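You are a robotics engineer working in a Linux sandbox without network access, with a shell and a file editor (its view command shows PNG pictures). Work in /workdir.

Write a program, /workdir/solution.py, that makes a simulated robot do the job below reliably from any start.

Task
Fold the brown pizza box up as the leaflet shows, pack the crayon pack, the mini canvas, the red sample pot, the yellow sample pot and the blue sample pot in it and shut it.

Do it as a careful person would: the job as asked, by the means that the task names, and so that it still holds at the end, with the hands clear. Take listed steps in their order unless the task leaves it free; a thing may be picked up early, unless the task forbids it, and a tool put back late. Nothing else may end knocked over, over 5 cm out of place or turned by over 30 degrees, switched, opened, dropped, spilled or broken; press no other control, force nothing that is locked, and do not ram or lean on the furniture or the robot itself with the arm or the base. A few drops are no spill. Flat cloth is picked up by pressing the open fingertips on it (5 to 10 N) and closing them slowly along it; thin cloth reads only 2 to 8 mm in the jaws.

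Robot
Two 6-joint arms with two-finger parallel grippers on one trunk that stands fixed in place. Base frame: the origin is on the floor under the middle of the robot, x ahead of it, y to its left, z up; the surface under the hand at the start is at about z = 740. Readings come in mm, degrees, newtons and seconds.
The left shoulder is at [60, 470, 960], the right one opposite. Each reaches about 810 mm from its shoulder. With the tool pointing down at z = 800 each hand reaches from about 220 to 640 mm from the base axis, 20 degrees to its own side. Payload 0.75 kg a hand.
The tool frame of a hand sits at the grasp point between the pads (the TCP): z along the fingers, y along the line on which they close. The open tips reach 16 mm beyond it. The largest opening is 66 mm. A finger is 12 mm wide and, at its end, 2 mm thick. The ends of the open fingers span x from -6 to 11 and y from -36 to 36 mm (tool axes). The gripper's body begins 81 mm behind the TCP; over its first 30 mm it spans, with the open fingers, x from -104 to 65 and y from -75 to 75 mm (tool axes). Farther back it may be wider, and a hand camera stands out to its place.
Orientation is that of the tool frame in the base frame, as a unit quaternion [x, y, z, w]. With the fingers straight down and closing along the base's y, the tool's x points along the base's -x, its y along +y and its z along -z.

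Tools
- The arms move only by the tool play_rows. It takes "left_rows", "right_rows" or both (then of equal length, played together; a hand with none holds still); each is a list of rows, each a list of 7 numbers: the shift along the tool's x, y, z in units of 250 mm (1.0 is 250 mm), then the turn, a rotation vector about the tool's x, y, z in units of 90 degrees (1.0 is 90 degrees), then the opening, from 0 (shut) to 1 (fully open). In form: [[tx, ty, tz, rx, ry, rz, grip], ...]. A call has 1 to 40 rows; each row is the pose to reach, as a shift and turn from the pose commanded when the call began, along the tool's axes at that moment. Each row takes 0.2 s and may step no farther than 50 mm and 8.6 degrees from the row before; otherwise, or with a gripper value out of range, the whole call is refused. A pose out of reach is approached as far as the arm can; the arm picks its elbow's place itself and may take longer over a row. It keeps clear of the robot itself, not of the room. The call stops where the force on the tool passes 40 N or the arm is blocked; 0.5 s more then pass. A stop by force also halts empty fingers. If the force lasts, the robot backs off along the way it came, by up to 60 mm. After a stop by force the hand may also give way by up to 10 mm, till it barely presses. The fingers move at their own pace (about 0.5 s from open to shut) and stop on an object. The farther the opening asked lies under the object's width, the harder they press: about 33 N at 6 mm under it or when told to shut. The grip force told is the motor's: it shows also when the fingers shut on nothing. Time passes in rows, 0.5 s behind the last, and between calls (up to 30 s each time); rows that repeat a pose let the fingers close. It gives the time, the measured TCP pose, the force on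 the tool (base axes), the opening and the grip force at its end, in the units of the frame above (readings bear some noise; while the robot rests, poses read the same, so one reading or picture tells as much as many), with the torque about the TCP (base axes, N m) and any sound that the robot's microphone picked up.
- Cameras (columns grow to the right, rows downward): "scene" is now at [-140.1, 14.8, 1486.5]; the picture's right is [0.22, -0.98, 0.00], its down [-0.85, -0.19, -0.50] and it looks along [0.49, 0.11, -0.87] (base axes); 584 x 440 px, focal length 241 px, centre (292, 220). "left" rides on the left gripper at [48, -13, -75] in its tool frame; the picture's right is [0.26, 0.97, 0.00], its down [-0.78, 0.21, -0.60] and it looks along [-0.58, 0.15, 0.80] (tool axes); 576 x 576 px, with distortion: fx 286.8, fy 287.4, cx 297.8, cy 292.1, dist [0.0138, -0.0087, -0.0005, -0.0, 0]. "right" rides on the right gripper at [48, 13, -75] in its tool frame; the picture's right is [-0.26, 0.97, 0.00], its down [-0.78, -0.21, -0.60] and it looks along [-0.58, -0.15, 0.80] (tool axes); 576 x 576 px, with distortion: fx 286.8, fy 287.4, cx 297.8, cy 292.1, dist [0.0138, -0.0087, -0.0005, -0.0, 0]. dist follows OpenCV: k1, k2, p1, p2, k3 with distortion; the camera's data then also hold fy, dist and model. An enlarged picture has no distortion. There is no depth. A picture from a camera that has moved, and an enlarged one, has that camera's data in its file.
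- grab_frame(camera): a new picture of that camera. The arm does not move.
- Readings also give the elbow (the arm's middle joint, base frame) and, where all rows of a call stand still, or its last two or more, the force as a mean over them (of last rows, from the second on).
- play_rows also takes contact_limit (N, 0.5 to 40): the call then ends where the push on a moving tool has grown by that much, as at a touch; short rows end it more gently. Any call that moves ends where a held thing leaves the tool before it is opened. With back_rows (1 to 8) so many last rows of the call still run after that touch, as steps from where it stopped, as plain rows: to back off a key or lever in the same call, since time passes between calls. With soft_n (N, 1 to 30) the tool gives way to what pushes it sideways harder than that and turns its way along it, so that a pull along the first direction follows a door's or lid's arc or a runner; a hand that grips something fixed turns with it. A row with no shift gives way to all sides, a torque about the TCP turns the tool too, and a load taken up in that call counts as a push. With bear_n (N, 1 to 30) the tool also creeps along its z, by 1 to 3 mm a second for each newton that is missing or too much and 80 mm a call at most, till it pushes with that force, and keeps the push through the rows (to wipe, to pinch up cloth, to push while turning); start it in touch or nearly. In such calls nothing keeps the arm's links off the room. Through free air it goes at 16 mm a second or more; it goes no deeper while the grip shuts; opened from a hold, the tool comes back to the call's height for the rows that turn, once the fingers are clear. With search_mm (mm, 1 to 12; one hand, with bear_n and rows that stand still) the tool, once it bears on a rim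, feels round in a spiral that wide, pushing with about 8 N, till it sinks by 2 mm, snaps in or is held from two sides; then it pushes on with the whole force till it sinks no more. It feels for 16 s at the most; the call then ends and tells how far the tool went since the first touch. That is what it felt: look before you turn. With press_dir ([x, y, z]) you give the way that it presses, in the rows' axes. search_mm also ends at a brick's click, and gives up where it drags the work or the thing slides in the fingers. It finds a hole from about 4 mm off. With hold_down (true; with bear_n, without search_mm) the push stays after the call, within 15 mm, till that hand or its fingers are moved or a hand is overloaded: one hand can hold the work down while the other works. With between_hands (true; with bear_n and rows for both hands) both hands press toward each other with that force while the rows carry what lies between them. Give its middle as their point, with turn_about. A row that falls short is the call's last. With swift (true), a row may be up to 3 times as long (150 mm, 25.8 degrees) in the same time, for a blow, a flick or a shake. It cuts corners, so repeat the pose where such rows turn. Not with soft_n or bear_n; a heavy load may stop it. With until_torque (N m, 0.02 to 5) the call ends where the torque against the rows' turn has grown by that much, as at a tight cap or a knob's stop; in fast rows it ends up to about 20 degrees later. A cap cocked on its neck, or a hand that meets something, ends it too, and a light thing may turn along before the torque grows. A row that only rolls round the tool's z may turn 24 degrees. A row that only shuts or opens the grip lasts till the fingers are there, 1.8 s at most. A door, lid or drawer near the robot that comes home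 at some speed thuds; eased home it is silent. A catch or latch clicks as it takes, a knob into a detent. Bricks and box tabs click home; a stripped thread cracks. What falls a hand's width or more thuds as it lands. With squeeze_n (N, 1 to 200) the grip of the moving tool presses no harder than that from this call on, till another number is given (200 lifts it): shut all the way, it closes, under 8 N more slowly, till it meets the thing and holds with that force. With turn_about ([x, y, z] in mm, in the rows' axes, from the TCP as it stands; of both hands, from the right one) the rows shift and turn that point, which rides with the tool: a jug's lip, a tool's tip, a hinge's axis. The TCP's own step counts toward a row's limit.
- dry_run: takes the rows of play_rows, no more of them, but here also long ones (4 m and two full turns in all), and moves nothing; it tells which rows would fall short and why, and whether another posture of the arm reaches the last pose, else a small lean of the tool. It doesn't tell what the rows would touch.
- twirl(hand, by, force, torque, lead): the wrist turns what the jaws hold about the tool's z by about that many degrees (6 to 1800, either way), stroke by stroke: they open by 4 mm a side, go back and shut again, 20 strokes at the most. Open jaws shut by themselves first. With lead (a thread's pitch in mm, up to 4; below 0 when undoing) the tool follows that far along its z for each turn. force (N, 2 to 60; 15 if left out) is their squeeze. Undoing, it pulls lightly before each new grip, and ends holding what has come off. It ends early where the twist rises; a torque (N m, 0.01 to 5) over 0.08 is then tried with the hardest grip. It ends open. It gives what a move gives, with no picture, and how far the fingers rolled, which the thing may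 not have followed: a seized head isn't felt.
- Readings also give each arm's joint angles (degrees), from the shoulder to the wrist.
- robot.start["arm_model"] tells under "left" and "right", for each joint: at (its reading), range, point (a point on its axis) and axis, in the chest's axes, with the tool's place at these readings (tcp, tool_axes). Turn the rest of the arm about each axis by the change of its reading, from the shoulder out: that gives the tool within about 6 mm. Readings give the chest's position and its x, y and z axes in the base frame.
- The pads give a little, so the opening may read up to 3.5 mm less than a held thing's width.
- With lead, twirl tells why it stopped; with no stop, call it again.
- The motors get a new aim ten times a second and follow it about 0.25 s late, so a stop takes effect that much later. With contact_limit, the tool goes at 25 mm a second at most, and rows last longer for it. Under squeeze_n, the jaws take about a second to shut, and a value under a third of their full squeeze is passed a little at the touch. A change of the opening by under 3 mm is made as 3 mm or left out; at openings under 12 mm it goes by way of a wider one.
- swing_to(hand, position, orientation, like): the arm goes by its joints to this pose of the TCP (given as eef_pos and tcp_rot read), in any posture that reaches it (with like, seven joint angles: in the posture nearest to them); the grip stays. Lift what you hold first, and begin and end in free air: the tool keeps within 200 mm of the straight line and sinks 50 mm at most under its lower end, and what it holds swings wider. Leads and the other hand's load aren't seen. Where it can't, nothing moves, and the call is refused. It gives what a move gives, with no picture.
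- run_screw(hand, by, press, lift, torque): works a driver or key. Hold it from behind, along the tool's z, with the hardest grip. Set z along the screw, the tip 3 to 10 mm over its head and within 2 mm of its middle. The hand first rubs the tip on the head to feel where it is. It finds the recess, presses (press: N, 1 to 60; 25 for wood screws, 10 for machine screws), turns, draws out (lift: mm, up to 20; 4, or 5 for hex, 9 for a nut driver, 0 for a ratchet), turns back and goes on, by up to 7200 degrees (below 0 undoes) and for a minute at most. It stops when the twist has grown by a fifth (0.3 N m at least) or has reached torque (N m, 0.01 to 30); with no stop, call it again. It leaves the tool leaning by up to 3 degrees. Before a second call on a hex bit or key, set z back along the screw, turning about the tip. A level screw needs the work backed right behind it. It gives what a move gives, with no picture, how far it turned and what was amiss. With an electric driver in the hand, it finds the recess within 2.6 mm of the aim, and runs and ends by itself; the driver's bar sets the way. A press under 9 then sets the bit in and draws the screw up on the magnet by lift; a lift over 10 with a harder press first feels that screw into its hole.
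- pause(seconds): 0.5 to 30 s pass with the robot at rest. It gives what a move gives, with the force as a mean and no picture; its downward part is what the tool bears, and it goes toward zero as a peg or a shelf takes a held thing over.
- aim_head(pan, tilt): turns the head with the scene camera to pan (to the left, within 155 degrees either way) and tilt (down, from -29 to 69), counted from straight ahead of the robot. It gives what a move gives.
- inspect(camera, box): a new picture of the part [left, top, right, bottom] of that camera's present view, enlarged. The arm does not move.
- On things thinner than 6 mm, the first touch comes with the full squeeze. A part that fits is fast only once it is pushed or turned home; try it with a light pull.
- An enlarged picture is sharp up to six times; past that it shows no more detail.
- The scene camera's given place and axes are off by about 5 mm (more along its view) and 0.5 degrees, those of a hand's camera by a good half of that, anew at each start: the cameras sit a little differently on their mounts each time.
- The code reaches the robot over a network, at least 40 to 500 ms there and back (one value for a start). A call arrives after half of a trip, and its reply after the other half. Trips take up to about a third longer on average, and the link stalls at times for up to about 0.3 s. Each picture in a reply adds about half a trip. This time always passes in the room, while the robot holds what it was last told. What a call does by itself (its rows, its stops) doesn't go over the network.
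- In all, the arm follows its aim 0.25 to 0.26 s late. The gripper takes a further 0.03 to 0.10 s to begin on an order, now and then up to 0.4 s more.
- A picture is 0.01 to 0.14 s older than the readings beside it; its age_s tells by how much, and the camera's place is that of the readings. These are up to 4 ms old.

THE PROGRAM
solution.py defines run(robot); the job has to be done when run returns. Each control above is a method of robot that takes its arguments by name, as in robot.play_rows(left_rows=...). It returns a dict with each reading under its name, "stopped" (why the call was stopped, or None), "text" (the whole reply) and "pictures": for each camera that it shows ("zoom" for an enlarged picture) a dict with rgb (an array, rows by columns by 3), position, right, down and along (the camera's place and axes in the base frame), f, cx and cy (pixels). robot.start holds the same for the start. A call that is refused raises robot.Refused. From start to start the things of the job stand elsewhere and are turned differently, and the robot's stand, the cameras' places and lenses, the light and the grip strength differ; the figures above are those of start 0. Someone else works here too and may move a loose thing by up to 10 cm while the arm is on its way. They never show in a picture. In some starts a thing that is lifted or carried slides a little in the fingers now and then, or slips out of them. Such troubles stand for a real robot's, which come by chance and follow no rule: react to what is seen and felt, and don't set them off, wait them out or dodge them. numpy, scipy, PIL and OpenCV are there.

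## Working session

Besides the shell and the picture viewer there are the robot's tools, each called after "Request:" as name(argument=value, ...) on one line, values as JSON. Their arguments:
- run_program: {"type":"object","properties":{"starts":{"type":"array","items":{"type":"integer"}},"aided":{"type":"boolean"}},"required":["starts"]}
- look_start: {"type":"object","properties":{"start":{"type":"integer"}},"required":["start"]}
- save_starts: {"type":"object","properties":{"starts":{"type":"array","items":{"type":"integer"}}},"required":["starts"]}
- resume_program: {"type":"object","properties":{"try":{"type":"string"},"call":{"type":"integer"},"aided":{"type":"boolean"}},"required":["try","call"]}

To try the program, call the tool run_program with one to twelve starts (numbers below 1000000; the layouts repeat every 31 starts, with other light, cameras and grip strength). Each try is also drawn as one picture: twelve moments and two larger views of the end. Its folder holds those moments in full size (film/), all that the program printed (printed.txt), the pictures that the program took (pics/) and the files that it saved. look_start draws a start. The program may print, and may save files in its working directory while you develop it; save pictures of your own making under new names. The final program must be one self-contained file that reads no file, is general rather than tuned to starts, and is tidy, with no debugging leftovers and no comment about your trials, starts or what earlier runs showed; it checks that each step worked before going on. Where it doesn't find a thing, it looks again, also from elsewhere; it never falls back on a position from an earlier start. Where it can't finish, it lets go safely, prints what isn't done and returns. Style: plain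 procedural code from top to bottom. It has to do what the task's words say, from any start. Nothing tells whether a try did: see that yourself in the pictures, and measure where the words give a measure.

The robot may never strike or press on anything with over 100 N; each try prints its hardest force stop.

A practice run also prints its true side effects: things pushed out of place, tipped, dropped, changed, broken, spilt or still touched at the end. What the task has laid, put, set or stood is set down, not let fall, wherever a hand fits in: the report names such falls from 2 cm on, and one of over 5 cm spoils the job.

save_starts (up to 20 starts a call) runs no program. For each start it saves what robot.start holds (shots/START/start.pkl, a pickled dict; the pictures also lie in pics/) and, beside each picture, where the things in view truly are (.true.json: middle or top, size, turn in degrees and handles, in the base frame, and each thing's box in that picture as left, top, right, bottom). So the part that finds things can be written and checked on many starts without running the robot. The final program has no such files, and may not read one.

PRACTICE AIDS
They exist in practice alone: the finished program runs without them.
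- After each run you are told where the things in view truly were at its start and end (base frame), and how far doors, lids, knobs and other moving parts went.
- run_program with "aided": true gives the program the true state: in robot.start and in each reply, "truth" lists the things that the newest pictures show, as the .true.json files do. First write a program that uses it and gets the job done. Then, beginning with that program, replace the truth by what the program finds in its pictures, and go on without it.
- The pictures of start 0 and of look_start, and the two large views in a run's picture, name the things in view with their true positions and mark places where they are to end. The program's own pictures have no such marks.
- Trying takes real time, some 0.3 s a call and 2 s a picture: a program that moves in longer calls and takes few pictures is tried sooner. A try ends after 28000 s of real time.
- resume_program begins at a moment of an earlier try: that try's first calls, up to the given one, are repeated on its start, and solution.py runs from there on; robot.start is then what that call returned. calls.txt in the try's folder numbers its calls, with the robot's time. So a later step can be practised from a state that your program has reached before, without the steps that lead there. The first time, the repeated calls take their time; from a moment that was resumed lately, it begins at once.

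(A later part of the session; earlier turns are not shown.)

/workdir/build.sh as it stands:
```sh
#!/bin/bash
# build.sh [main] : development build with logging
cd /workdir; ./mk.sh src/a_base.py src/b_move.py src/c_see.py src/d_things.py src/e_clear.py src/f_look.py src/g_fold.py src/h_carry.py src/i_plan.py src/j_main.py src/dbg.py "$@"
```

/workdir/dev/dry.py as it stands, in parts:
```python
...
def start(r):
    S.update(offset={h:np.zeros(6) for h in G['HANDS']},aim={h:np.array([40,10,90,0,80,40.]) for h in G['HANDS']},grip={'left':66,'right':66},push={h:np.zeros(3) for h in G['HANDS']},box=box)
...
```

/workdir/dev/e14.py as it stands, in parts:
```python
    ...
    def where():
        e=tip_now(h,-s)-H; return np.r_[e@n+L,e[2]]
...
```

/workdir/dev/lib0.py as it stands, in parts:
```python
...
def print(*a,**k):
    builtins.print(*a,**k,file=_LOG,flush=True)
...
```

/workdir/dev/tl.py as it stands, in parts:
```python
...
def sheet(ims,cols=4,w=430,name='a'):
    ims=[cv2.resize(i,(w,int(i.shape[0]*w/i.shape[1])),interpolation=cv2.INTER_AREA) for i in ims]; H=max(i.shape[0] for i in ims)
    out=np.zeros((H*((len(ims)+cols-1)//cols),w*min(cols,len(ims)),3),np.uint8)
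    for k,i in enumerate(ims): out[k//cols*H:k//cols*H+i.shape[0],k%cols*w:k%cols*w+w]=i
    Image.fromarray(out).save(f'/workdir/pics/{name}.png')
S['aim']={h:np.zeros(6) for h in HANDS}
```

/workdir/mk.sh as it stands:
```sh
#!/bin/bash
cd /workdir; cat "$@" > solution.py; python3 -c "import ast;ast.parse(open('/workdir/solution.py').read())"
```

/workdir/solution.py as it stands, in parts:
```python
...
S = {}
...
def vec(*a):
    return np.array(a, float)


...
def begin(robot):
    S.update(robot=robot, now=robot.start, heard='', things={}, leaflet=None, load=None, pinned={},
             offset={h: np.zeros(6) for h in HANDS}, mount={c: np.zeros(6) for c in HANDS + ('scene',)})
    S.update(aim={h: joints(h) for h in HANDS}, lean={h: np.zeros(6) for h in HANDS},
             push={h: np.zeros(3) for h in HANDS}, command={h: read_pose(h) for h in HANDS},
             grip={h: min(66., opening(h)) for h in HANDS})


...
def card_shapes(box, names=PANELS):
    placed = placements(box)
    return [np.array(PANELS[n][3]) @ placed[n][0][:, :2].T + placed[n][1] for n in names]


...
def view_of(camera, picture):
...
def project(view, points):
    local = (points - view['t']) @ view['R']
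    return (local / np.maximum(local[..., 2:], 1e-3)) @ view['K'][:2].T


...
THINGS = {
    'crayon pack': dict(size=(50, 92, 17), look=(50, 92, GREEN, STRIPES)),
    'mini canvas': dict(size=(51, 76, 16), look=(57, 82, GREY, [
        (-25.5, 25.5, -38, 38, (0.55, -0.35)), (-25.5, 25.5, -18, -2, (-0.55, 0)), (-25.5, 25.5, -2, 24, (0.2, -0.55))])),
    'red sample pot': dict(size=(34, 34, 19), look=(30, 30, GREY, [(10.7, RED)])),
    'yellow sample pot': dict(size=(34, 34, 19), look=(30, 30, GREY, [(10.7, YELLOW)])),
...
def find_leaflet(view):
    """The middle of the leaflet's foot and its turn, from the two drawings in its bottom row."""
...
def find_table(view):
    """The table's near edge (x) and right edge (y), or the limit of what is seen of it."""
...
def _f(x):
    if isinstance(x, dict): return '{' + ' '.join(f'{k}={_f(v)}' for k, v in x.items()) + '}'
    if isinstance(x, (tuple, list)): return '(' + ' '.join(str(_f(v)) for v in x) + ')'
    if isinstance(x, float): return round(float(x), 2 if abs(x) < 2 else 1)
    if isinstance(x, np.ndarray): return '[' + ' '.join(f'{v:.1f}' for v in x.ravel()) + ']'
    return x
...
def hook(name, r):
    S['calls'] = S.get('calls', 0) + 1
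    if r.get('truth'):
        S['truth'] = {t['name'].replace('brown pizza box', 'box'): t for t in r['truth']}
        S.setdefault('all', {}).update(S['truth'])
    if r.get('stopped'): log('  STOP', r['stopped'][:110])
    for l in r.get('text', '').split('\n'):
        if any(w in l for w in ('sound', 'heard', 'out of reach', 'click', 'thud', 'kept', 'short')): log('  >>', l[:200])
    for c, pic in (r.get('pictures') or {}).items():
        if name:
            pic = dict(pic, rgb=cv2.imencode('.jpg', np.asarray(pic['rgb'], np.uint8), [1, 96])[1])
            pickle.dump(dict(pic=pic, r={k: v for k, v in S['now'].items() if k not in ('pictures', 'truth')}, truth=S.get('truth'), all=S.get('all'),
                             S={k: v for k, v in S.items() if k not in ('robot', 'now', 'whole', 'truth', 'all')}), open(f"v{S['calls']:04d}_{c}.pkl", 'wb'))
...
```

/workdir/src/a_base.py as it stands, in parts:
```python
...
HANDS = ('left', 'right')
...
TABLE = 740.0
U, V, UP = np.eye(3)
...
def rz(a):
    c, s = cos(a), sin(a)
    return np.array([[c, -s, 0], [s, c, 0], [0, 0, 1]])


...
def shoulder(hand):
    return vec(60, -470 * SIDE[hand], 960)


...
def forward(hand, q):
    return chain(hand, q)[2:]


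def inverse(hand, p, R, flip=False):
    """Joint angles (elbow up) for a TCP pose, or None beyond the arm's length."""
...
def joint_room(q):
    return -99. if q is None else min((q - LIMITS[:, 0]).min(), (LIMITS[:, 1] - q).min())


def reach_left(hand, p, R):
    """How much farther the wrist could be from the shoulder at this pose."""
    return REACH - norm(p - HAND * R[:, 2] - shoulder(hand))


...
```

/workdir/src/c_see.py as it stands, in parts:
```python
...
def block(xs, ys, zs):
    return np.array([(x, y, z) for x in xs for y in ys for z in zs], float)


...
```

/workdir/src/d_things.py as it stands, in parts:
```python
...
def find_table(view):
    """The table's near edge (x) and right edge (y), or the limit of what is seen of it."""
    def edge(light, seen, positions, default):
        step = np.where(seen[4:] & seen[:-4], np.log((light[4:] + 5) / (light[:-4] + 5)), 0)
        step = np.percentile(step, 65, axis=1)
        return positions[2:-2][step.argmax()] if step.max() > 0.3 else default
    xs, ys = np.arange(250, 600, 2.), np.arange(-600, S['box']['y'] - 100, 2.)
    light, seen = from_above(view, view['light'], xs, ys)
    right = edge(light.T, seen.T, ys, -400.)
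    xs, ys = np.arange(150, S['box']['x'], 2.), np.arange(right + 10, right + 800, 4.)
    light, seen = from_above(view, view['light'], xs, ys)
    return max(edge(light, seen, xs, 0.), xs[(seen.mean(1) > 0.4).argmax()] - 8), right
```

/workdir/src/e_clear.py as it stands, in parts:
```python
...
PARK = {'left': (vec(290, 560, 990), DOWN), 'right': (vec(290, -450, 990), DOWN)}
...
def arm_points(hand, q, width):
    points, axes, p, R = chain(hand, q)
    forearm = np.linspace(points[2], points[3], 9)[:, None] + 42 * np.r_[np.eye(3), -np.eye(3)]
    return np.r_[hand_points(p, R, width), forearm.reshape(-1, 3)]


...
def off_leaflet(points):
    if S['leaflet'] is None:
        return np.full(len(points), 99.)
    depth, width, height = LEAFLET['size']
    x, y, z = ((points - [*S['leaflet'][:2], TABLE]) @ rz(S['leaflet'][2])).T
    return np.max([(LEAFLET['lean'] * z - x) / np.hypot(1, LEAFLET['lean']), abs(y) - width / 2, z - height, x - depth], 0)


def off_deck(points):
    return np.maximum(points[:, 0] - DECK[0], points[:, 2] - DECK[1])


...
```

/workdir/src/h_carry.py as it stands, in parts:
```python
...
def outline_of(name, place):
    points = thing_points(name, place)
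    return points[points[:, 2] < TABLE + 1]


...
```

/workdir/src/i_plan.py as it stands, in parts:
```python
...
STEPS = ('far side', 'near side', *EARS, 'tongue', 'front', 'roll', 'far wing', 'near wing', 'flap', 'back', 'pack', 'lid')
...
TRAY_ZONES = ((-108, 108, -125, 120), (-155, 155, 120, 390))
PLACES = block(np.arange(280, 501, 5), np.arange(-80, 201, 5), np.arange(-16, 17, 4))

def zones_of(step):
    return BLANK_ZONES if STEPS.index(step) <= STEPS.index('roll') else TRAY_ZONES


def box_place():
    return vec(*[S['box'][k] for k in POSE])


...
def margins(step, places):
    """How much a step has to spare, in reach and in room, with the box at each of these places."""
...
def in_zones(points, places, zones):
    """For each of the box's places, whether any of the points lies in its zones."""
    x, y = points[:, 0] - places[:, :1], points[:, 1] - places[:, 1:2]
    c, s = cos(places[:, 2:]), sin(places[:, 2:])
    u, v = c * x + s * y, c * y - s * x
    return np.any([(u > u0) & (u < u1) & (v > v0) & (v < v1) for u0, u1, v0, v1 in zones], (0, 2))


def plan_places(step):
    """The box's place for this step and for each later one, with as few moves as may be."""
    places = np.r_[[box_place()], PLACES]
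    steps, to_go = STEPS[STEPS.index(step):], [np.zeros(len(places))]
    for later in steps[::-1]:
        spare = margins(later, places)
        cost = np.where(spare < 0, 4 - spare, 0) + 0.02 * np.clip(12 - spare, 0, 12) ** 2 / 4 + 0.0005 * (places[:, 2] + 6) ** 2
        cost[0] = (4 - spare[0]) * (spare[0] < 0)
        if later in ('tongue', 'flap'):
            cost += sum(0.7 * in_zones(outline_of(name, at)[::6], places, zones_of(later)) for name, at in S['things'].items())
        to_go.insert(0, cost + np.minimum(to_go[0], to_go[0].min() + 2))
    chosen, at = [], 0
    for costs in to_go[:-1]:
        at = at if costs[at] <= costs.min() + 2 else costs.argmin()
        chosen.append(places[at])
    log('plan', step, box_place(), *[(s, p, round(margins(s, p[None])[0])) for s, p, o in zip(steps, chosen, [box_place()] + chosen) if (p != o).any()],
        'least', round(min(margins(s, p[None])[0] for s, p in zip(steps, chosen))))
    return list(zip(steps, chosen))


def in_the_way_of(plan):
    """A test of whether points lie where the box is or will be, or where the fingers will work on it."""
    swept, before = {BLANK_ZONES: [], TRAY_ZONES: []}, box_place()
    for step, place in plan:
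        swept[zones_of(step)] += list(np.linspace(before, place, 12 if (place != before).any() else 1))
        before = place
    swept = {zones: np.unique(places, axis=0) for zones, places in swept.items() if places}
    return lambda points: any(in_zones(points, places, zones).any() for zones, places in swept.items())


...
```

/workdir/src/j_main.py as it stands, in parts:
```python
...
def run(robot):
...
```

```bash
cd /workdir; cat > dev/t2.py <<'EOF'
import pickle,glob,json,sys,os,time
from PIL import Image
exec(open('/workdir/solution.py').read())
def log(*a):
    if VERB: print(*[_f(x) for x in a])
VERB=True
class Fake:
    class Refused(Exception): pass
    def __init__(s,start): s.start=start
def start_of(k):
    st0=pickle.load(open(f'/workdir/shots/{k}/start.pkl','rb')); begin(Fake(st0))
    T={t['name'].replace('brown pizza box','box'):t for t in json.load(open(f'/workdir/shots/{k}/pics/000_scene.true.json'))['things']}
    return st0,T
def unjpg(pic):
    pic=dict(pic)
    if np.asarray(pic['rgb']).ndim<3: pic['rgb']=cv2.imdecode(pic['rgb'],1)
    return pic
def load(f,state=True):
    d=pickle.load(open(f,'rb')); pic=unjpg(d['pic'])
    if state: S.update(d['S'])
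    S['now']=d['r']; S['all']=d.get('all') or {}; S['truth']=d.get('truth')
    cam=f[:-4].split('_')[-1]; cam='scene' if cam=='zoom' else cam
    return view_of(cam,pic)
def draw(v,box=None,gam=.7,hid=True):
    im=(255*(np.clip(v['rgb'],0,255)/255)**gam).astype(np.uint8).copy()
    if hid:
        cs,_=cv2.findContours(v['hidden'],cv2.RETR_LIST,cv2.CHAIN_APPROX_NONE); cv2.drawContours(im,cs,-1,(0,120,255),1)
    if box:
        for s in card_shapes(box):
            if ((s-v['t'])@v['R'][:,2]).min()>10: cv2.polylines(im,[np.round(project(v,s)*8).astype(np.int32)],True,(255,0,0),1,cv2.LINE_AA,3)
    return im
def sheet(ims,cols=4,w=430,name='a'):
    ims=[cv2.resize(i,(w,int(i.shape[0]*w/i.shape[1])),interpolation=cv2.INTER_AREA) for i in ims]; H=max(i.shape[0] for i in ims)
    out=np.zeros((H*((len(ims)+cols-1)//cols),w*min(cols,len(ims)),3),np.uint8)
    for k,i in enumerate(ims): out[k//cols*H:k//cols*H+i.shape[0],k%cols*w:k%cols*w+w]=i
    Image.fromarray(out).save(f'/workdir/pics/{name}.png')
EOF
cat > dev/p1.py <<'EOF'
exec(open('/workdir/dev/t2.py').read())
L={}
for k in range(31):
    st0,T=start_of(k)
    b=T['box']; S['box']=dict(x=b['centre'][0],y=b['centre'][1],yaw=b['yaw'])
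    v=view_of('scene',st0['pictures']['scene'])
    VERB=False
    lf=find_leaflet(v); tb=find_table(v)
    th={n:vec(*T[n]['centre'][:2],T[n]['yaw']) for n in THINGS if n in T}
    L[k]=dict(box=S['box'],leaflet=lf,table=tb,things=th)
    print(k,_f(S['box']),lf,_f(tb),len(th),[n for n in T if 'leaf' in n])
pickle.dump(L,open('/workdir/dev/layouts.pkl','wb'))
EOF
python3 dev/p1.py
```

```text
0 {x=403.0 y=205.0 yaw=-4.0} None (224.0 -236.0) 5 []
1 {x=380.0 y=59.0 yaw=-8.0} None (240.0 -336.0) 5 []
2 {x=379.0 y=78.0 yaw=-13.0} [ 732.9 -151.1  -10. ] (220.0 -228.0) 5 []
3 {x=381.0 y=171.0 yaw=9.0} None (220.0 -224.0) 5 []
4 {x=376.0 y=114.0 yaw=-10.0} None (226.0 -330.0) 5 []
5 {x=304.0 y=65.0 yaw=5.0} [539.3 172.9  -6. ] (236.0 -286.0) 5 ['box leaflet']
6 {x=326.0 y=185.0 yaw=16.0} None (224.0 -222.0) 5 []
7 {x=375.0 y=156.0 yaw=-6.0} None (222.0 -226.0) 5 []
8 {x=457.0 y=23.0 yaw=2.0} None (240.0 -334.0) 5 []
9 {x=481.0 y=172.0 yaw=4.0} None (242.0 -234.0) 5 []
10 {x=375.0 y=28.0 yaw=10.0} None (222.0 -380.0) 5 []
11 {x=300.0 y=1.0 yaw=-10.0} [519.  157.6  -6. ] (240.0 -330.0) 5 []
12 {x=358.0 y=145.0 yaw=-6.0} [320.1 555.7  -2. ] (224.0 -222.0) 5 []
13 {x=319.0 y=113.0 yaw=-11.0} [542.2 155.8   2. ] (222.0 -282.0) 5 []
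14 {x=400.0 y=37.0 yaw=28.0} None (236.0 -378.0) 5 []
15 {x=365.0 y=155.0 yaw=22.0} None (222.0 -330.0) 5 []
16 {x=284.0 y=23.0 yaw=-3.0} None (226.0 -380.0) 5 []
17 {x=401.0 y=60.0 yaw=17.0} None (248.0 -332.0) 5 []
18 {x=380.0 y=133.0 yaw=14.0} [335.2 498.2   9. ] (220.0 -284.0) 5 []
19 {x=321.0 y=91.0 yaw=-13.0} None (224.0 -292.0) 5 []
20 {x=379.0 y=99.0 yaw=3.0} None (226.0 -328.0) 5 []
21 {x=325.0 y=166.0 yaw=11.0} None (226.0 -328.0) 5 []
22 {x=452.0 y=217.0 yaw=6.0} None (244.0 -172.0) 5 []
23 {x=364.0 y=104.0 yaw=12.0} None (228.0 -278.0) 5 []
24 {x=284.0 y=141.0 yaw=2.0} None (224.0 -282.0) 5 ['box leaflet']
25 {x=461.0 y=178.0 yaw=-11.0} None (296.0 -278.0) 5 []
26 {x=348.0 y=162.0 yaw=38.0} None (224.0 -222.0) 5 ['box leaflet']
27 {x=459.0 y=16.0 yaw=-6.0} None (240.0 -328.0) 5 []
28 {x=434.0 y=345.0 yaw=17.0} None (244.0 -80.0) 5 []
29 {x=360.0 y=97.0 yaw=10.0} [524. 203.  -3.] (226.0 -262.0) 5 []
30 {x=384.0 y=145.0 yaw=29.0} None (222.0 -228.0) 5 []
```

```bash
cd /workdir; cat > dev/p2.py <<'EOF'
exec(open('/workdir/dev/t2.py').read())
L=pickle.load(open('/workdir/dev/layouts.pkl','rb'))
def setup(k):
    st0,T=start_of(k); l=L[k]
    S['box']=dict(l['box']); S['table']=l['table']; S['things']={n:p.copy() for n,p in l['things'].items()}
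    S['leaflet']=vec(np.clip(l['box']['x']+222,505,640),170,-3)
    for h in HANDS: S['aim'][h]=inverse(h,*PARK[h]); S['grip'][h]=66
if __name__=='__main__':
  setup(1)
  for s in STEPS:
    print(s,[round(margins(s,vec(*p)[None])[0]) for p in ((380,59,-8),(380,95,-8),(360,-27,-11))])
  for k in range(31):
    setup(k); t=time.time(); print(k,end=' '); plan=plan_places(STEPS[0]); b=in_the_way_of(plan)
    print('     ',round(time.time()-t,1),[n for n in THINGS if b(outline_of(n,S['things'][n]))])
EOF
python3 dev/p2.py
```

```text
far side [23, 42, -24]
near side [-10, -10, -27]
far back ear [54, 55, 36]
near back ear [54, 55, 42]
far front ear [49, 23, 49]
near front ear [18, 18, -11]
tongue [14, 14, -15]
front [54, 52, 49]
roll [44, 14, 40]
far wing [-75, -107, 8]
near wing [-75, -107, 8]
flap [-75, -107, 8]
back [51, 22, 40]
pack [-52, -84, 31]
lid [21, -8, 40]
0 plan far side [403.0 205.0 -4.0] (far front ear [365.0 -35.0 -4.0] 74) least 12
      1.6 ['crayon pack', 'mini canvas', 'yellow sample pot', 'blue sample pot']
1 plan far side [380.0 59.0 -8.0] (near side [405.0 70.0 -8.0] 15) (far wing [360.0 -35.0 -8.0] 17) least 14
      1.2 ['crayon pack']
2 plan far side [379.0 78.0 -13.0] (far wing [335.0 -15.0 -8.0] 11) least 3
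      1.2 ['crayon pack', 'mini canvas']
3 plan far side [381.0 171.0 9.0] (near side [385.0 115.0 -12.0] 19) (front [340.0 -40.0 -8.0] 50) least 12
      1.1 ['crayon pack', 'mini canvas', 'red sample pot', 'blue sample pot']
4 plan far side [376.0 114.0 -10.0] (far wing [345.0 -55.0 -8.0] 42) least 2
      0.8 ['mini canvas']
5 plan far side [304.0 65.0 5.0] (far side [315.0 -45.0 -4.0] 12) (near side [405.0 195.0 4.0] 9) (far back ear [350.0 -30.0 0.0] 40) (near wing [355.0 -70.0 -8.0] 13) least 9
      0.8 ['mini canvas', 'red sample pot', 'yellow sample pot']
6 plan far side [326.0 185.0 16.0] (near side [380.0 100.0 -4.0] 4) (roll [345.0 -25.0 -8.0] 30) least 4
      0.8 ['crayon pack', 'mini canvas', 'red sample pot', 'yellow sample pot']
7 plan far side [375.0 156.0 -6.0] (far front ear [360.0 -25.0 -4.0] 71) least 2
      0.9 ['crayon pack', 'mini canvas', 'red sample pot']
8 plan far side [457.0 23.0 2.0] (far side [405.0 70.0 -4.0] 19) (far wing [335.0 -15.0 -12.0] 8) least 8
      0.7 ['crayon pack', 'blue sample pot']
9 plan far side [481.0 172.0 4.0] (far side [410.0 95.0 -8.0] 16) (roll [335.0 -20.0 -12.0] 11) least 2
      0.7 ['crayon pack', 'mini canvas', 'yellow sample pot', 'blue sample pot']
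10 plan far side [375.0 28.0 10.0] (near side [395.0 -45.0 0.0] 18) least 9
      0.7 ['crayon pack', 'mini canvas', 'yellow sample pot']
11 plan far side [300.0 1.0 -10.0] (far side [320.0 -45.0 -4.0] 12) (near side [405.0 200.0 4.0] 5) (far back ear [365.0 105.0 -4.0] 12) (front [325.0 -80.0 -4.0] 18) (near wing [360.0 -30.0 -8.0] 13) least 5
      0.7 ['mini canvas', 'red sample pot', 'yellow sample pot', 'blue sample pot']
12 plan far side [358.0 145.0 -6.0] (near side [380.0 105.0 -8.0] 6) (roll [345.0 -75.0 -8.0] 44) least 6
      0.7 ['crayon pack', 'mini canvas', 'red sample pot']
13 plan far side [319.0 113.0 -11.0] (near side [385.0 95.0 -4.0] 10) (roll [380.0 -35.0 0.0] 25) least 10
      0.7 ['crayon pack', 'mini canvas', 'red sample pot', 'blue sample pot']
14 plan far side [400.0 37.0 28.0] (near back ear [370.0 -30.0 -4.0] 42) least 9
      0.7 ['crayon pack']
15 plan far side [365.0 155.0 22.0] (near side [400.0 90.0 -8.0] 20) (roll [345.0 -35.0 -8.0] 47) least 13
      0.7 ['mini canvas', 'blue sample pot']
16 plan far side [284.0 23.0 -3.0] (far side [305.0 -55.0 -4.0] 12) (near side [390.0 200.0 4.0] 4) (far back ear [350.0 -15.0 0.0] 21) (near wing [345.0 -75.0 -8.0] 13) least 4
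      0.7 ['crayon pack', 'mini canvas']
17 plan far side [401.0 60.0 17.0] (near side [410.0 75.0 -8.0] 12) (far wing [370.0 -65.0 -8.0] 37) least 12
      0.7 ['mini canvas']
18 plan far side [380.0 133.0 14.0] (near side [385.0 90.0 -8.0] 15) (far wing [340.0 -75.0 -8.0] 50) least 13
      0.7 ['mini canvas', 'red sample pot']
19 plan far side [321.0 91.0 -13.0] (near side [385.0 90.0 -4.0] 9) (far wing [360.0 -35.0 -4.0] 13) least 9
      0.7 ['crayon pack', 'red sample pot']
20 plan far side [379.0 99.0 3.0] (near side [390.0 65.0 -8.0] 14) (far wing [345.0 -70.0 -8.0] 49) least 13
      0.8 ['crayon pack', 'mini canvas']
21 plan far side [325.0 166.0 11.0] (near side [390.0 85.0 -4.0] 11) (far wing [320.0 -5.0 -12.0] 6) least 6
      0.8 ['yellow sample pot']
22 plan far side [452.0 217.0 6.0] (far side [410.0 65.0 -4.0] 12) (far wing [365.0 -55.0 -8.0] 32) least 12
      1.1 ['crayon pack', 'mini canvas', 'yellow sample pot', 'blue sample pot']
23 plan far side [364.0 104.0 12.0] (near side [385.0 115.0 -12.0] 11) (front [395.0 -50.0 -4.0] 38) least 10
      1.1 ['crayon pack', 'mini canvas', 'red sample pot', 'yellow sample pot', 'blue sample pot']
24 plan far side [284.0 141.0 2.0] (far side [305.0 -55.0 -4.0] 14) (near side [390.0 200.0 4.0] 4) (far back ear [345.0 -50.0 0.0] 24) (near wing [345.0 -35.0 -8.0] 15) least 4
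      0.8 ['crayon pack', 'mini canvas', 'blue sample pot']
25 plan far side [461.0 178.0 -11.0] (far side [460.0 165.0 -4.0] 12) (far front ear [385.0 -55.0 8.0] 17) (front [395.0 -55.0 -12.0] 27) least 12
      0.7 ['crayon pack', 'mini canvas', 'yellow sample pot']
26 plan far side [348.0 162.0 38.0] (near side [390.0 45.0 -4.0] 14) (far wing [345.0 -40.0 -8.0] 29) least 3
      0.8 ['crayon pack', 'mini canvas']
27 plan far side [459.0 16.0 -6.0] (far side [405.0 60.0 -4.0] 13) (far wing [360.0 -50.0 -8.0] 30) least 13
      0.8 ['crayon pack']
28 plan far side [434.0 345.0 17.0] (far side [400.0 100.0 -12.0] 17) (far wing [325.0 -10.0 -16.0] 6) (back [325.0 25.0 -4.0] 5) least 2
      0.9 ['crayon pack', 'mini canvas', 'red sample pot', 'blue sample pot']
29 plan far side [360.0 97.0 10.0] (near side [390.0 95.0 -8.0] 14) (roll [325.0 -15.0 -12.0] 17) least 12
      0.8 ['crayon pack', 'mini canvas', 'red sample pot', 'blue sample pot']
30 plan far side [384.0 145.0 29.0] (near side [390.0 130.0 -16.0] 12) (front [320.0 -10.0 -12.0] 26) least 6
      0.7 ['crayon pack', 'mini canvas']
```

```bash
cd /workdir; python3 - <<'EOF'
import re
p='src/i_plan.py'; s=open(p).read()
old=s[s.index("def plan_places(step):"):s.index("def in_the_way_of(plan):")]
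new='''def plan_places(step):
    """The box's place for this step and for each later one, with as few and as short moves as may be."""
    places = np.r_[[box_place()], block(*PLACES)]
    steps, to_go, onward = STEPS[STEPS.index(step):], [], 0.

    def cost_of_move(start):
        return MOVE_COST + abs(places - start) @ COST_PER
    for later in steps[::-1]:
        spare = margins(later, places)
        cost = np.where(spare < 0, 4 - spare, 0) + 0.005 * np.clip(12 - spare, 0, 12) ** 2 + 0.0005 * (places[:, 2] + 6) ** 2
        cost[0] = (4 - spare[0]) * (spare[0] < 0)
        if later in ('tongue', 'flap'):
            cost += sum(0.7 * in_zones(outline_of(name, at)[::6], places, zones_of(later)) for name, at in S['things'].items())
        to_go.insert(0, cost + onward)
        moved = to_go[0][1:].reshape([len(axis) for axis in PLACES])
        for axis, rate in zip(PLACES, COST_PER):
            moved = (moved[..., None] + rate * abs(axis[:, None] - axis)[:, None, None]).min(0)
        onward = np.minimum(to_go[0], np.r_[(to_go[0] + cost_of_move(places[0])).min(), MOVE_COST + moved.ravel()])
    chosen, at = [], 0
    for costs in to_go:
        moved = costs + cost_of_move(places[at])
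        at = at if costs[at] <= moved.min() else moved.argmin()
        chosen.append(places[at])
    log('plan', step, box_place(), *[(s, p, round(margins(s, p[None])[0])) for s, p, o in zip(steps, chosen, [box_place()] + chosen) if (p != o).any()], 'least', round(min(margins(s, p[None])[0] for s, p in zip(steps, chosen))))
    return list(zip(steps, chosen))


'''
s=s.replace(old,new)
s=s.replace("PLACES = block(np.arange(280, 501, 5), np.arange(-80, 201, 5), np.arange(-16, 17, 4))","PLACES = np.arange(280, 501, 5.), np.arange(-80, 201, 5.), np.arange(-16, 17, 4.)\nMOVE_COST, COST_PER = 1.5, vec(0.004, 0.004, 0.02)")
open(p,'w').write(s)
p='src/d_things.py'; s=open(p).read()
s=s.replace("    return max(edge(light, seen, xs, 0.), xs[(seen.mean(1) > 0.4).argmax()] - 8), right","    near = max(edge(light, seen, xs, 0.), xs[(seen.mean(1) > 0.4).argmax()] - 8)\n    return min(near, np.concatenate(card_shapes(S['box']))[:, 0].min()), right")
open(p,'w').write(s)
EOF
./build.sh
cat > dev/p3.py <<'EOF'
import sys
ARGS=sys.argv[1:]
__name__='x'
exec(open('/workdir/dev/p2.py').read())
import traceback
M=dict(rows=0,calls=0,pics=0)
def call(name,**a):
    M['calls']+=1
    if name=='pause': M['rows']+=5*a['seconds']
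def joints(h): return S['aim'][h]
def opening(h):
    if S['grip'][h]<1 and M.get('w'): return M['w']
    return S['grip'][h]
def play(tracks,rest=True,**o):
    M['calls']+=1; M['rows']+=max(len(t) for t in tracks.values())+2*rest
    for h,t in tracks.items():
        for q,g,f in t:
            pts=arm_points(h,q,g); d=min(off_deck(pts).min(),off_leaflet(pts).min()); r=reach_left(h,*forward(h,q))
            if d<-1 or r<-3 or joint_room(q)<3: M['bad'].setdefault((M['step'],h,sys._getframe(2).f_code.co_name),[]).append((d,r,joint_room(q)))
        S['aim'][h],S['grip'][h],S['push'][h]=t[-1]
def settle(h): pass
def st(*a): pass
def hook(*a): pass
def get_ready(): pass
def refresh_things(): M['pics']+=1
def look_again(h,n): M['pics']+=1; M['w']=THINGS[n]['size'][0]; return 0
def observe(*loose,hand=None):
    M['pics']+=1+bool(hand); c=sys._getframe(1).f_code.co_name; b=S['box']; M['w']=0
    if c in('fold','fold_ear'): b[loose[0]]=60. if loose[0]=='flap' else 88.
    if c=='lift_tongue': b['front']=8.
    if c=='raise_front': b['front']=45.
    if c=='roll_front': S['heard']='click'
    if c=='raise_back' and loose: b['back']=20. if len(loose)==1 else 42.
    return 0
_log=log
def log(*a):
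    if a[0]=='STEP': M['step']=a[1]
    if a[0] in ('HITCH','GAVE UP','dragged','take') and (V2 or a[0][0] in 'HG') or a[0]=='  travel' and V2: _log(*a)
    if a[0]=='dragged': M['drags']+=1
    if a[0]=='take': M['takes']+=1
V2='v' in ARGS
_begin=begin
for k in [int(a) for a in ARGS if a.isdigit()] or range(31):
    begin=_begin; setup(k); begin=lambda r:None; M.update(rows=0,calls=0,pics=0,bad={},step='',drags=0,takes=0); t=time.time()
    S['table']=(min(S['table'][0],np.concatenate(card_shapes(S['box']))[:,0].min()),S['table'][1])
    try: run(S['robot'])
    except Exception: traceback.print_exc()
    print(k,'cpu',round(time.time()-t),'min',round((M['rows']*.2+M['calls']*.9+M['pics']*1.)/60,1),'drags',M['drags'],'takes',M['takes'],{kk:np.min(v,0).round() for kk,v in M['bad'].items()},flush=True)
EOF
python3 dev/p3.py 1 v
```

```text
Traceback (most recent call last):
  File "/workdir/dev/p3.py", line 44, in <module>
    begin=_begin; setup(k); begin=lambda r:None; M.update(rows=0,calls=0,pics=0,bad={},step='',drags=0,takes=0); t=time.time()
                  ~~~~~^^^
  File "<string>", line 4, in setup
  File "<string>", line 11, in start_of
  File "<string>", line 200, in begin
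  File "/workdir/dev/p3.py", line 10, in joints
    def joints(h): return S['aim'][h]
                          ~^^^^^^^
KeyError: 'aim'
```

```bash
cd /workdir; sed -i "s/^def joints(h): return S\['aim'\]\[h\]/S['aim']={h:inverse(h,*PARK[h]) for h in HANDS}; S['grip']=dict(left=66,right=66)\ndef joints(h): return S['aim'][h]/" dev/p3.py; python3 dev/p3.py 1 v
```

```text
dragged (right left) [380.0 59.0 -8.0] [380.0 -40.0 -8.0] [380.0 -40.0 -8.0]
take crayon pack right height 0.0 width 50 tilt 0.0 to [348.3 -71.9 82.0]
take mini canvas right height 0.0 width 51 tilt 0.0 to [351.6 2.4 82.0]
take red sample pot right height -0.0 width 34 tilt 12.0 to [425.6 -88.8 82.0]
take yellow sample pot right height 0.0 width 34 tilt 0.0 to [434.6 -39.6 82.0]
take blue sample pot right height 0.0 width 34 tilt 12.0 to [416.7 5.3 82.0]
1 cpu 22 min 14.2 drags 1 takes 5 {}
```

```bash
cd /workdir; (python3 dev/p3.py $(seq 0 2 30) > /tmp/a.txt 2>&1 &  python3 dev/p3.py $(seq 3 2 29) > /tmp/b.txt 2>&1; wait); cat /tmp/a.txt /tmp/b.txt | uniq | cut -c1-250
```

```text
0 cpu 37 min 17.4 drags 1 takes 10 {}
HITCH far side things stay in the way of the box
GAVE UP the far side does not stand
Not done: the far side does not stand
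2 cpu 45 min 14.9 drags 0 takes 0 {}
4 cpu 20 min 14.0 drags 1 takes 5 {}
HITCH far side things stay in the way of the box
GAVE UP the far side does not stand
Not done: the far side does not stand
6 cpu 47 min 15.1 drags 0 takes 1 {}
8 cpu 24 min 15.4 drags 2 takes 7 {}
10 cpu 23 min 15.1 drags 2 takes 5 {}
HITCH far side things stay in the way of the box
GAVE UP the far side does not stand
Not done: the far side does not stand
12 cpu 48 min 14.9 drags 0 takes 0 {}
HITCH near side the left arm cannot follow its way
GAVE UP the near side does not stand
Not done: the near side does not stand
14 cpu 13 min 4.8 drags 0 takes 1 {('near side', 'left', 'lift_off'): array([ 35., 105.,   1.]), ('near side', 'left', 'park'): array([ 67., 109.,   3.])}
16 cpu 28 min 16.8 drags 3 takes 7 {}
18 cpu 25 min 17.5 drags 2 takes 10 {}
20 cpu 20 min 15.4 drags 2 takes 6 {}
HITCH far side things stay in the way of the box
GAVE UP the far side does not stand
Not done: the far side does not stand
22 cpu 40 min 14.9 drags 0 takes 0 {}
HITCH far side things stay in the way of the box
GAVE UP the far side does not stand
Not done: the far side does not stand
24 cpu 46 min 14.9 drags 0 takes 0 {}
HITCH far side things stay in the way of the box
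GAVE UP the far side does not stand
Not done: the far side does not stand
26 cpu 39 min 14.9 drags 0 takes 0 {}
HITCH pack the yellow sample pot cannot be gripped
GAVE UP not all things are packed
Not done: not all things are packed
28 cpu 30 min 17.2 drags 4 takes 8 {('pack', 'left', 'carry'): array([79., -9., 17.])}
HITCH far side things stay in the way of the box
GAVE UP the far side does not stand
Not done: the far side does not stand
30 cpu 43 min 14.9 drags 0 takes 0 {}
HITCH far side things stay in the way of the box
GAVE UP the far side does not stand
Not done: the far side does not stand
3 cpu 43 min 15.1 drags 0 takes 1 {}
5 cpu 19 min 16.0 drags 2 takes 6 {}
HITCH far side things stay in the way of the box
GAVE UP the far side does not stand
Not done: the far side does not stand
7 cpu 41 min 15.1 drags 0 takes 1 {}
HITCH far side things stay in the way of the box
GAVE UP the far side does not stand
Not done: the far side does not stand
9 cpu 41 min 15.2 drags 0 takes 1 {}
HITCH far side the right arm cannot follow its way
GAVE UP the far side does not stand
Not done: the far side does not stand
11 cpu 10 min 2.5 drags 0 takes 4 {}
13 cpu 25 min 16.2 drags 2 takes 7 {}
15 cpu 25 min 15.9 drags 1 takes 8 {}
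HITCH far side things stay in the way of the box
GAVE UP the far side does not stand
Not done: the far side does not stand
17 cpu 48 min 15.1 drags 0 takes 1 {}
19 cpu 24 min 15.8 drags 2 takes 7 {}
21 cpu 22 min 15.8 drags 2 takes 7 {}
HITCH far side things stay in the way of the box
23 cpu 31 min 18.8 drags 2 takes 7 {}
HITCH far side things stay in the way of the box
GAVE UP the far side does not stand
Not done: the far side does not stand
25 cpu 37 min 14.9 drags 0 takes 0 {}
27 cpu 21 min 15.3 drags 2 takes 6 {}
29 cpu 24 min 17.8 drags 2 takes 10 {}
```

```bash
cd /workdir; cat > dev/p4.py <<'EOF'
import sys
ARGS=sys.argv[1:]
__name__='x'
exec(open('/workdir/dev/p2.py').read())
def topview(blocked=None,sc=.5):
    im=np.full((int(620*sc),int(1100*sc),3),235,np.uint8)
    def px(p): p=np.asarray(p); return np.round(np.c_[(680-p[:,1])*sc,(760-p[:,0])*sc]).astype(np.int32)
    if blocked:
        for x in range(150,760,8):
            for y in range(-420,680,8):
                if blocked(np.array([[x,y,TABLE]])): cv2.circle(im,tuple(int(a) for a in px([[x,y]])[0]),2,(255,200,200),-1)
    for s in card_shapes(S['box']): cv2.polylines(im,[px(s)],True,(140,90,30))
    n,r=S['table']; cv2.polylines(im,[px([[n,680],[n,r],[760,r]])],False,(0,0,0))
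    lf=S['leaflet']; cv2.polylines(im,[px(np.array([[0,-210,0],[180,-210,0],[180,210,0],[0,210,0]])@rz(lf[2]).T+[*lf[:2],0])],True,(0,0,200))
    for n,p in S['things'].items(): cv2.fillConvexPoly(im,cv2.convexHull(px(outline_of(n,p))),{'c':(0,150,0),'m':(200,120,0),'r':(220,0,0),'y':(200,200,0),'b':(0,0,255)}[n[0]])
    for h in HANDS: cv2.circle(im,tuple(int(a) for a in px([shoulder(h)])[0]),int(650*sc),(150,150,150))
    return im
ims=[]
for k in [int(a) for a in ARGS]:
    setup(k); S['table']=(min(S['table'][0],np.concatenate(card_shapes(S['box']))[:,0].min()),S['table'][1]); print(k,end=' ')
    plan=plan_places(STEPS[0]); im=topview(in_the_way_of(plan)); cv2.putText(im,str(k),(5,20),0,.7,(0,0,0),2); ims.append(im)
sheet(ims,3,550)
EOF
python3 dev/p4.py 2 6 12 22 24 26 30 3 7 9 17 25 | cut -c1-200
```

```text
2 plan far side [379.0 78.0 -13.0] (far wing [335.0 -20.0 -12.0] 13) least 3
6 plan far side [326.0 185.0 16.0] (near side [380.0 100.0 -4.0] 8) (roll [355.0 -25.0 -4.0] 41) least 8
12 plan far side [358.0 145.0 -6.0] (near side [380.0 105.0 -8.0] 11) (roll [375.0 -40.0 -8.0] 31) least 11
22 plan far side [452.0 217.0 6.0] (far side [410.0 65.0 -4.0] 12) (far wing [390.0 -45.0 -4.0] 13) least 12
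24 plan far side [284.0 141.0 2.0] (near side [385.0 120.0 4.0] 4) (far back ear [350.0 -10.0 0.0] 21) (near wing [360.0 -25.0 -4.0] 11) least 4
26 plan far side [348.0 162.0 38.0] (near side [375.0 125.0 -8.0] 6) (roll [360.0 -30.0 -8.0] 37) least 3
30 plan far side [384.0 145.0 29.0] (near side [380.0 70.0 -8.0] 11) (far wing [320.0 -10.0 -12.0] 10) least 10
3 plan far side [381.0 171.0 9.0] (near side [385.0 115.0 -12.0] 20) (front [385.0 -45.0 -8.0] 44) least 12
7 plan far side [375.0 156.0 -6.0] (far front ear [360.0 -25.0 -4.0] 72) least 3
9 plan far side [481.0 172.0 4.0] (far side [410.0 95.0 -8.0] 16) (roll [335.0 -20.0 -12.0] 11) least 2
17 plan far side [401.0 60.0 17.0] (far front ear [380.0 -35.0 0.0] 91) least 11
25 plan far side [461.0 178.0 -11.0] (far side [455.0 175.0 -8.0] 10) (far front ear [435.0 -5.0 -8.0] 33) (far wing [395.0 -55.0 -12.0] 12) least 9
```

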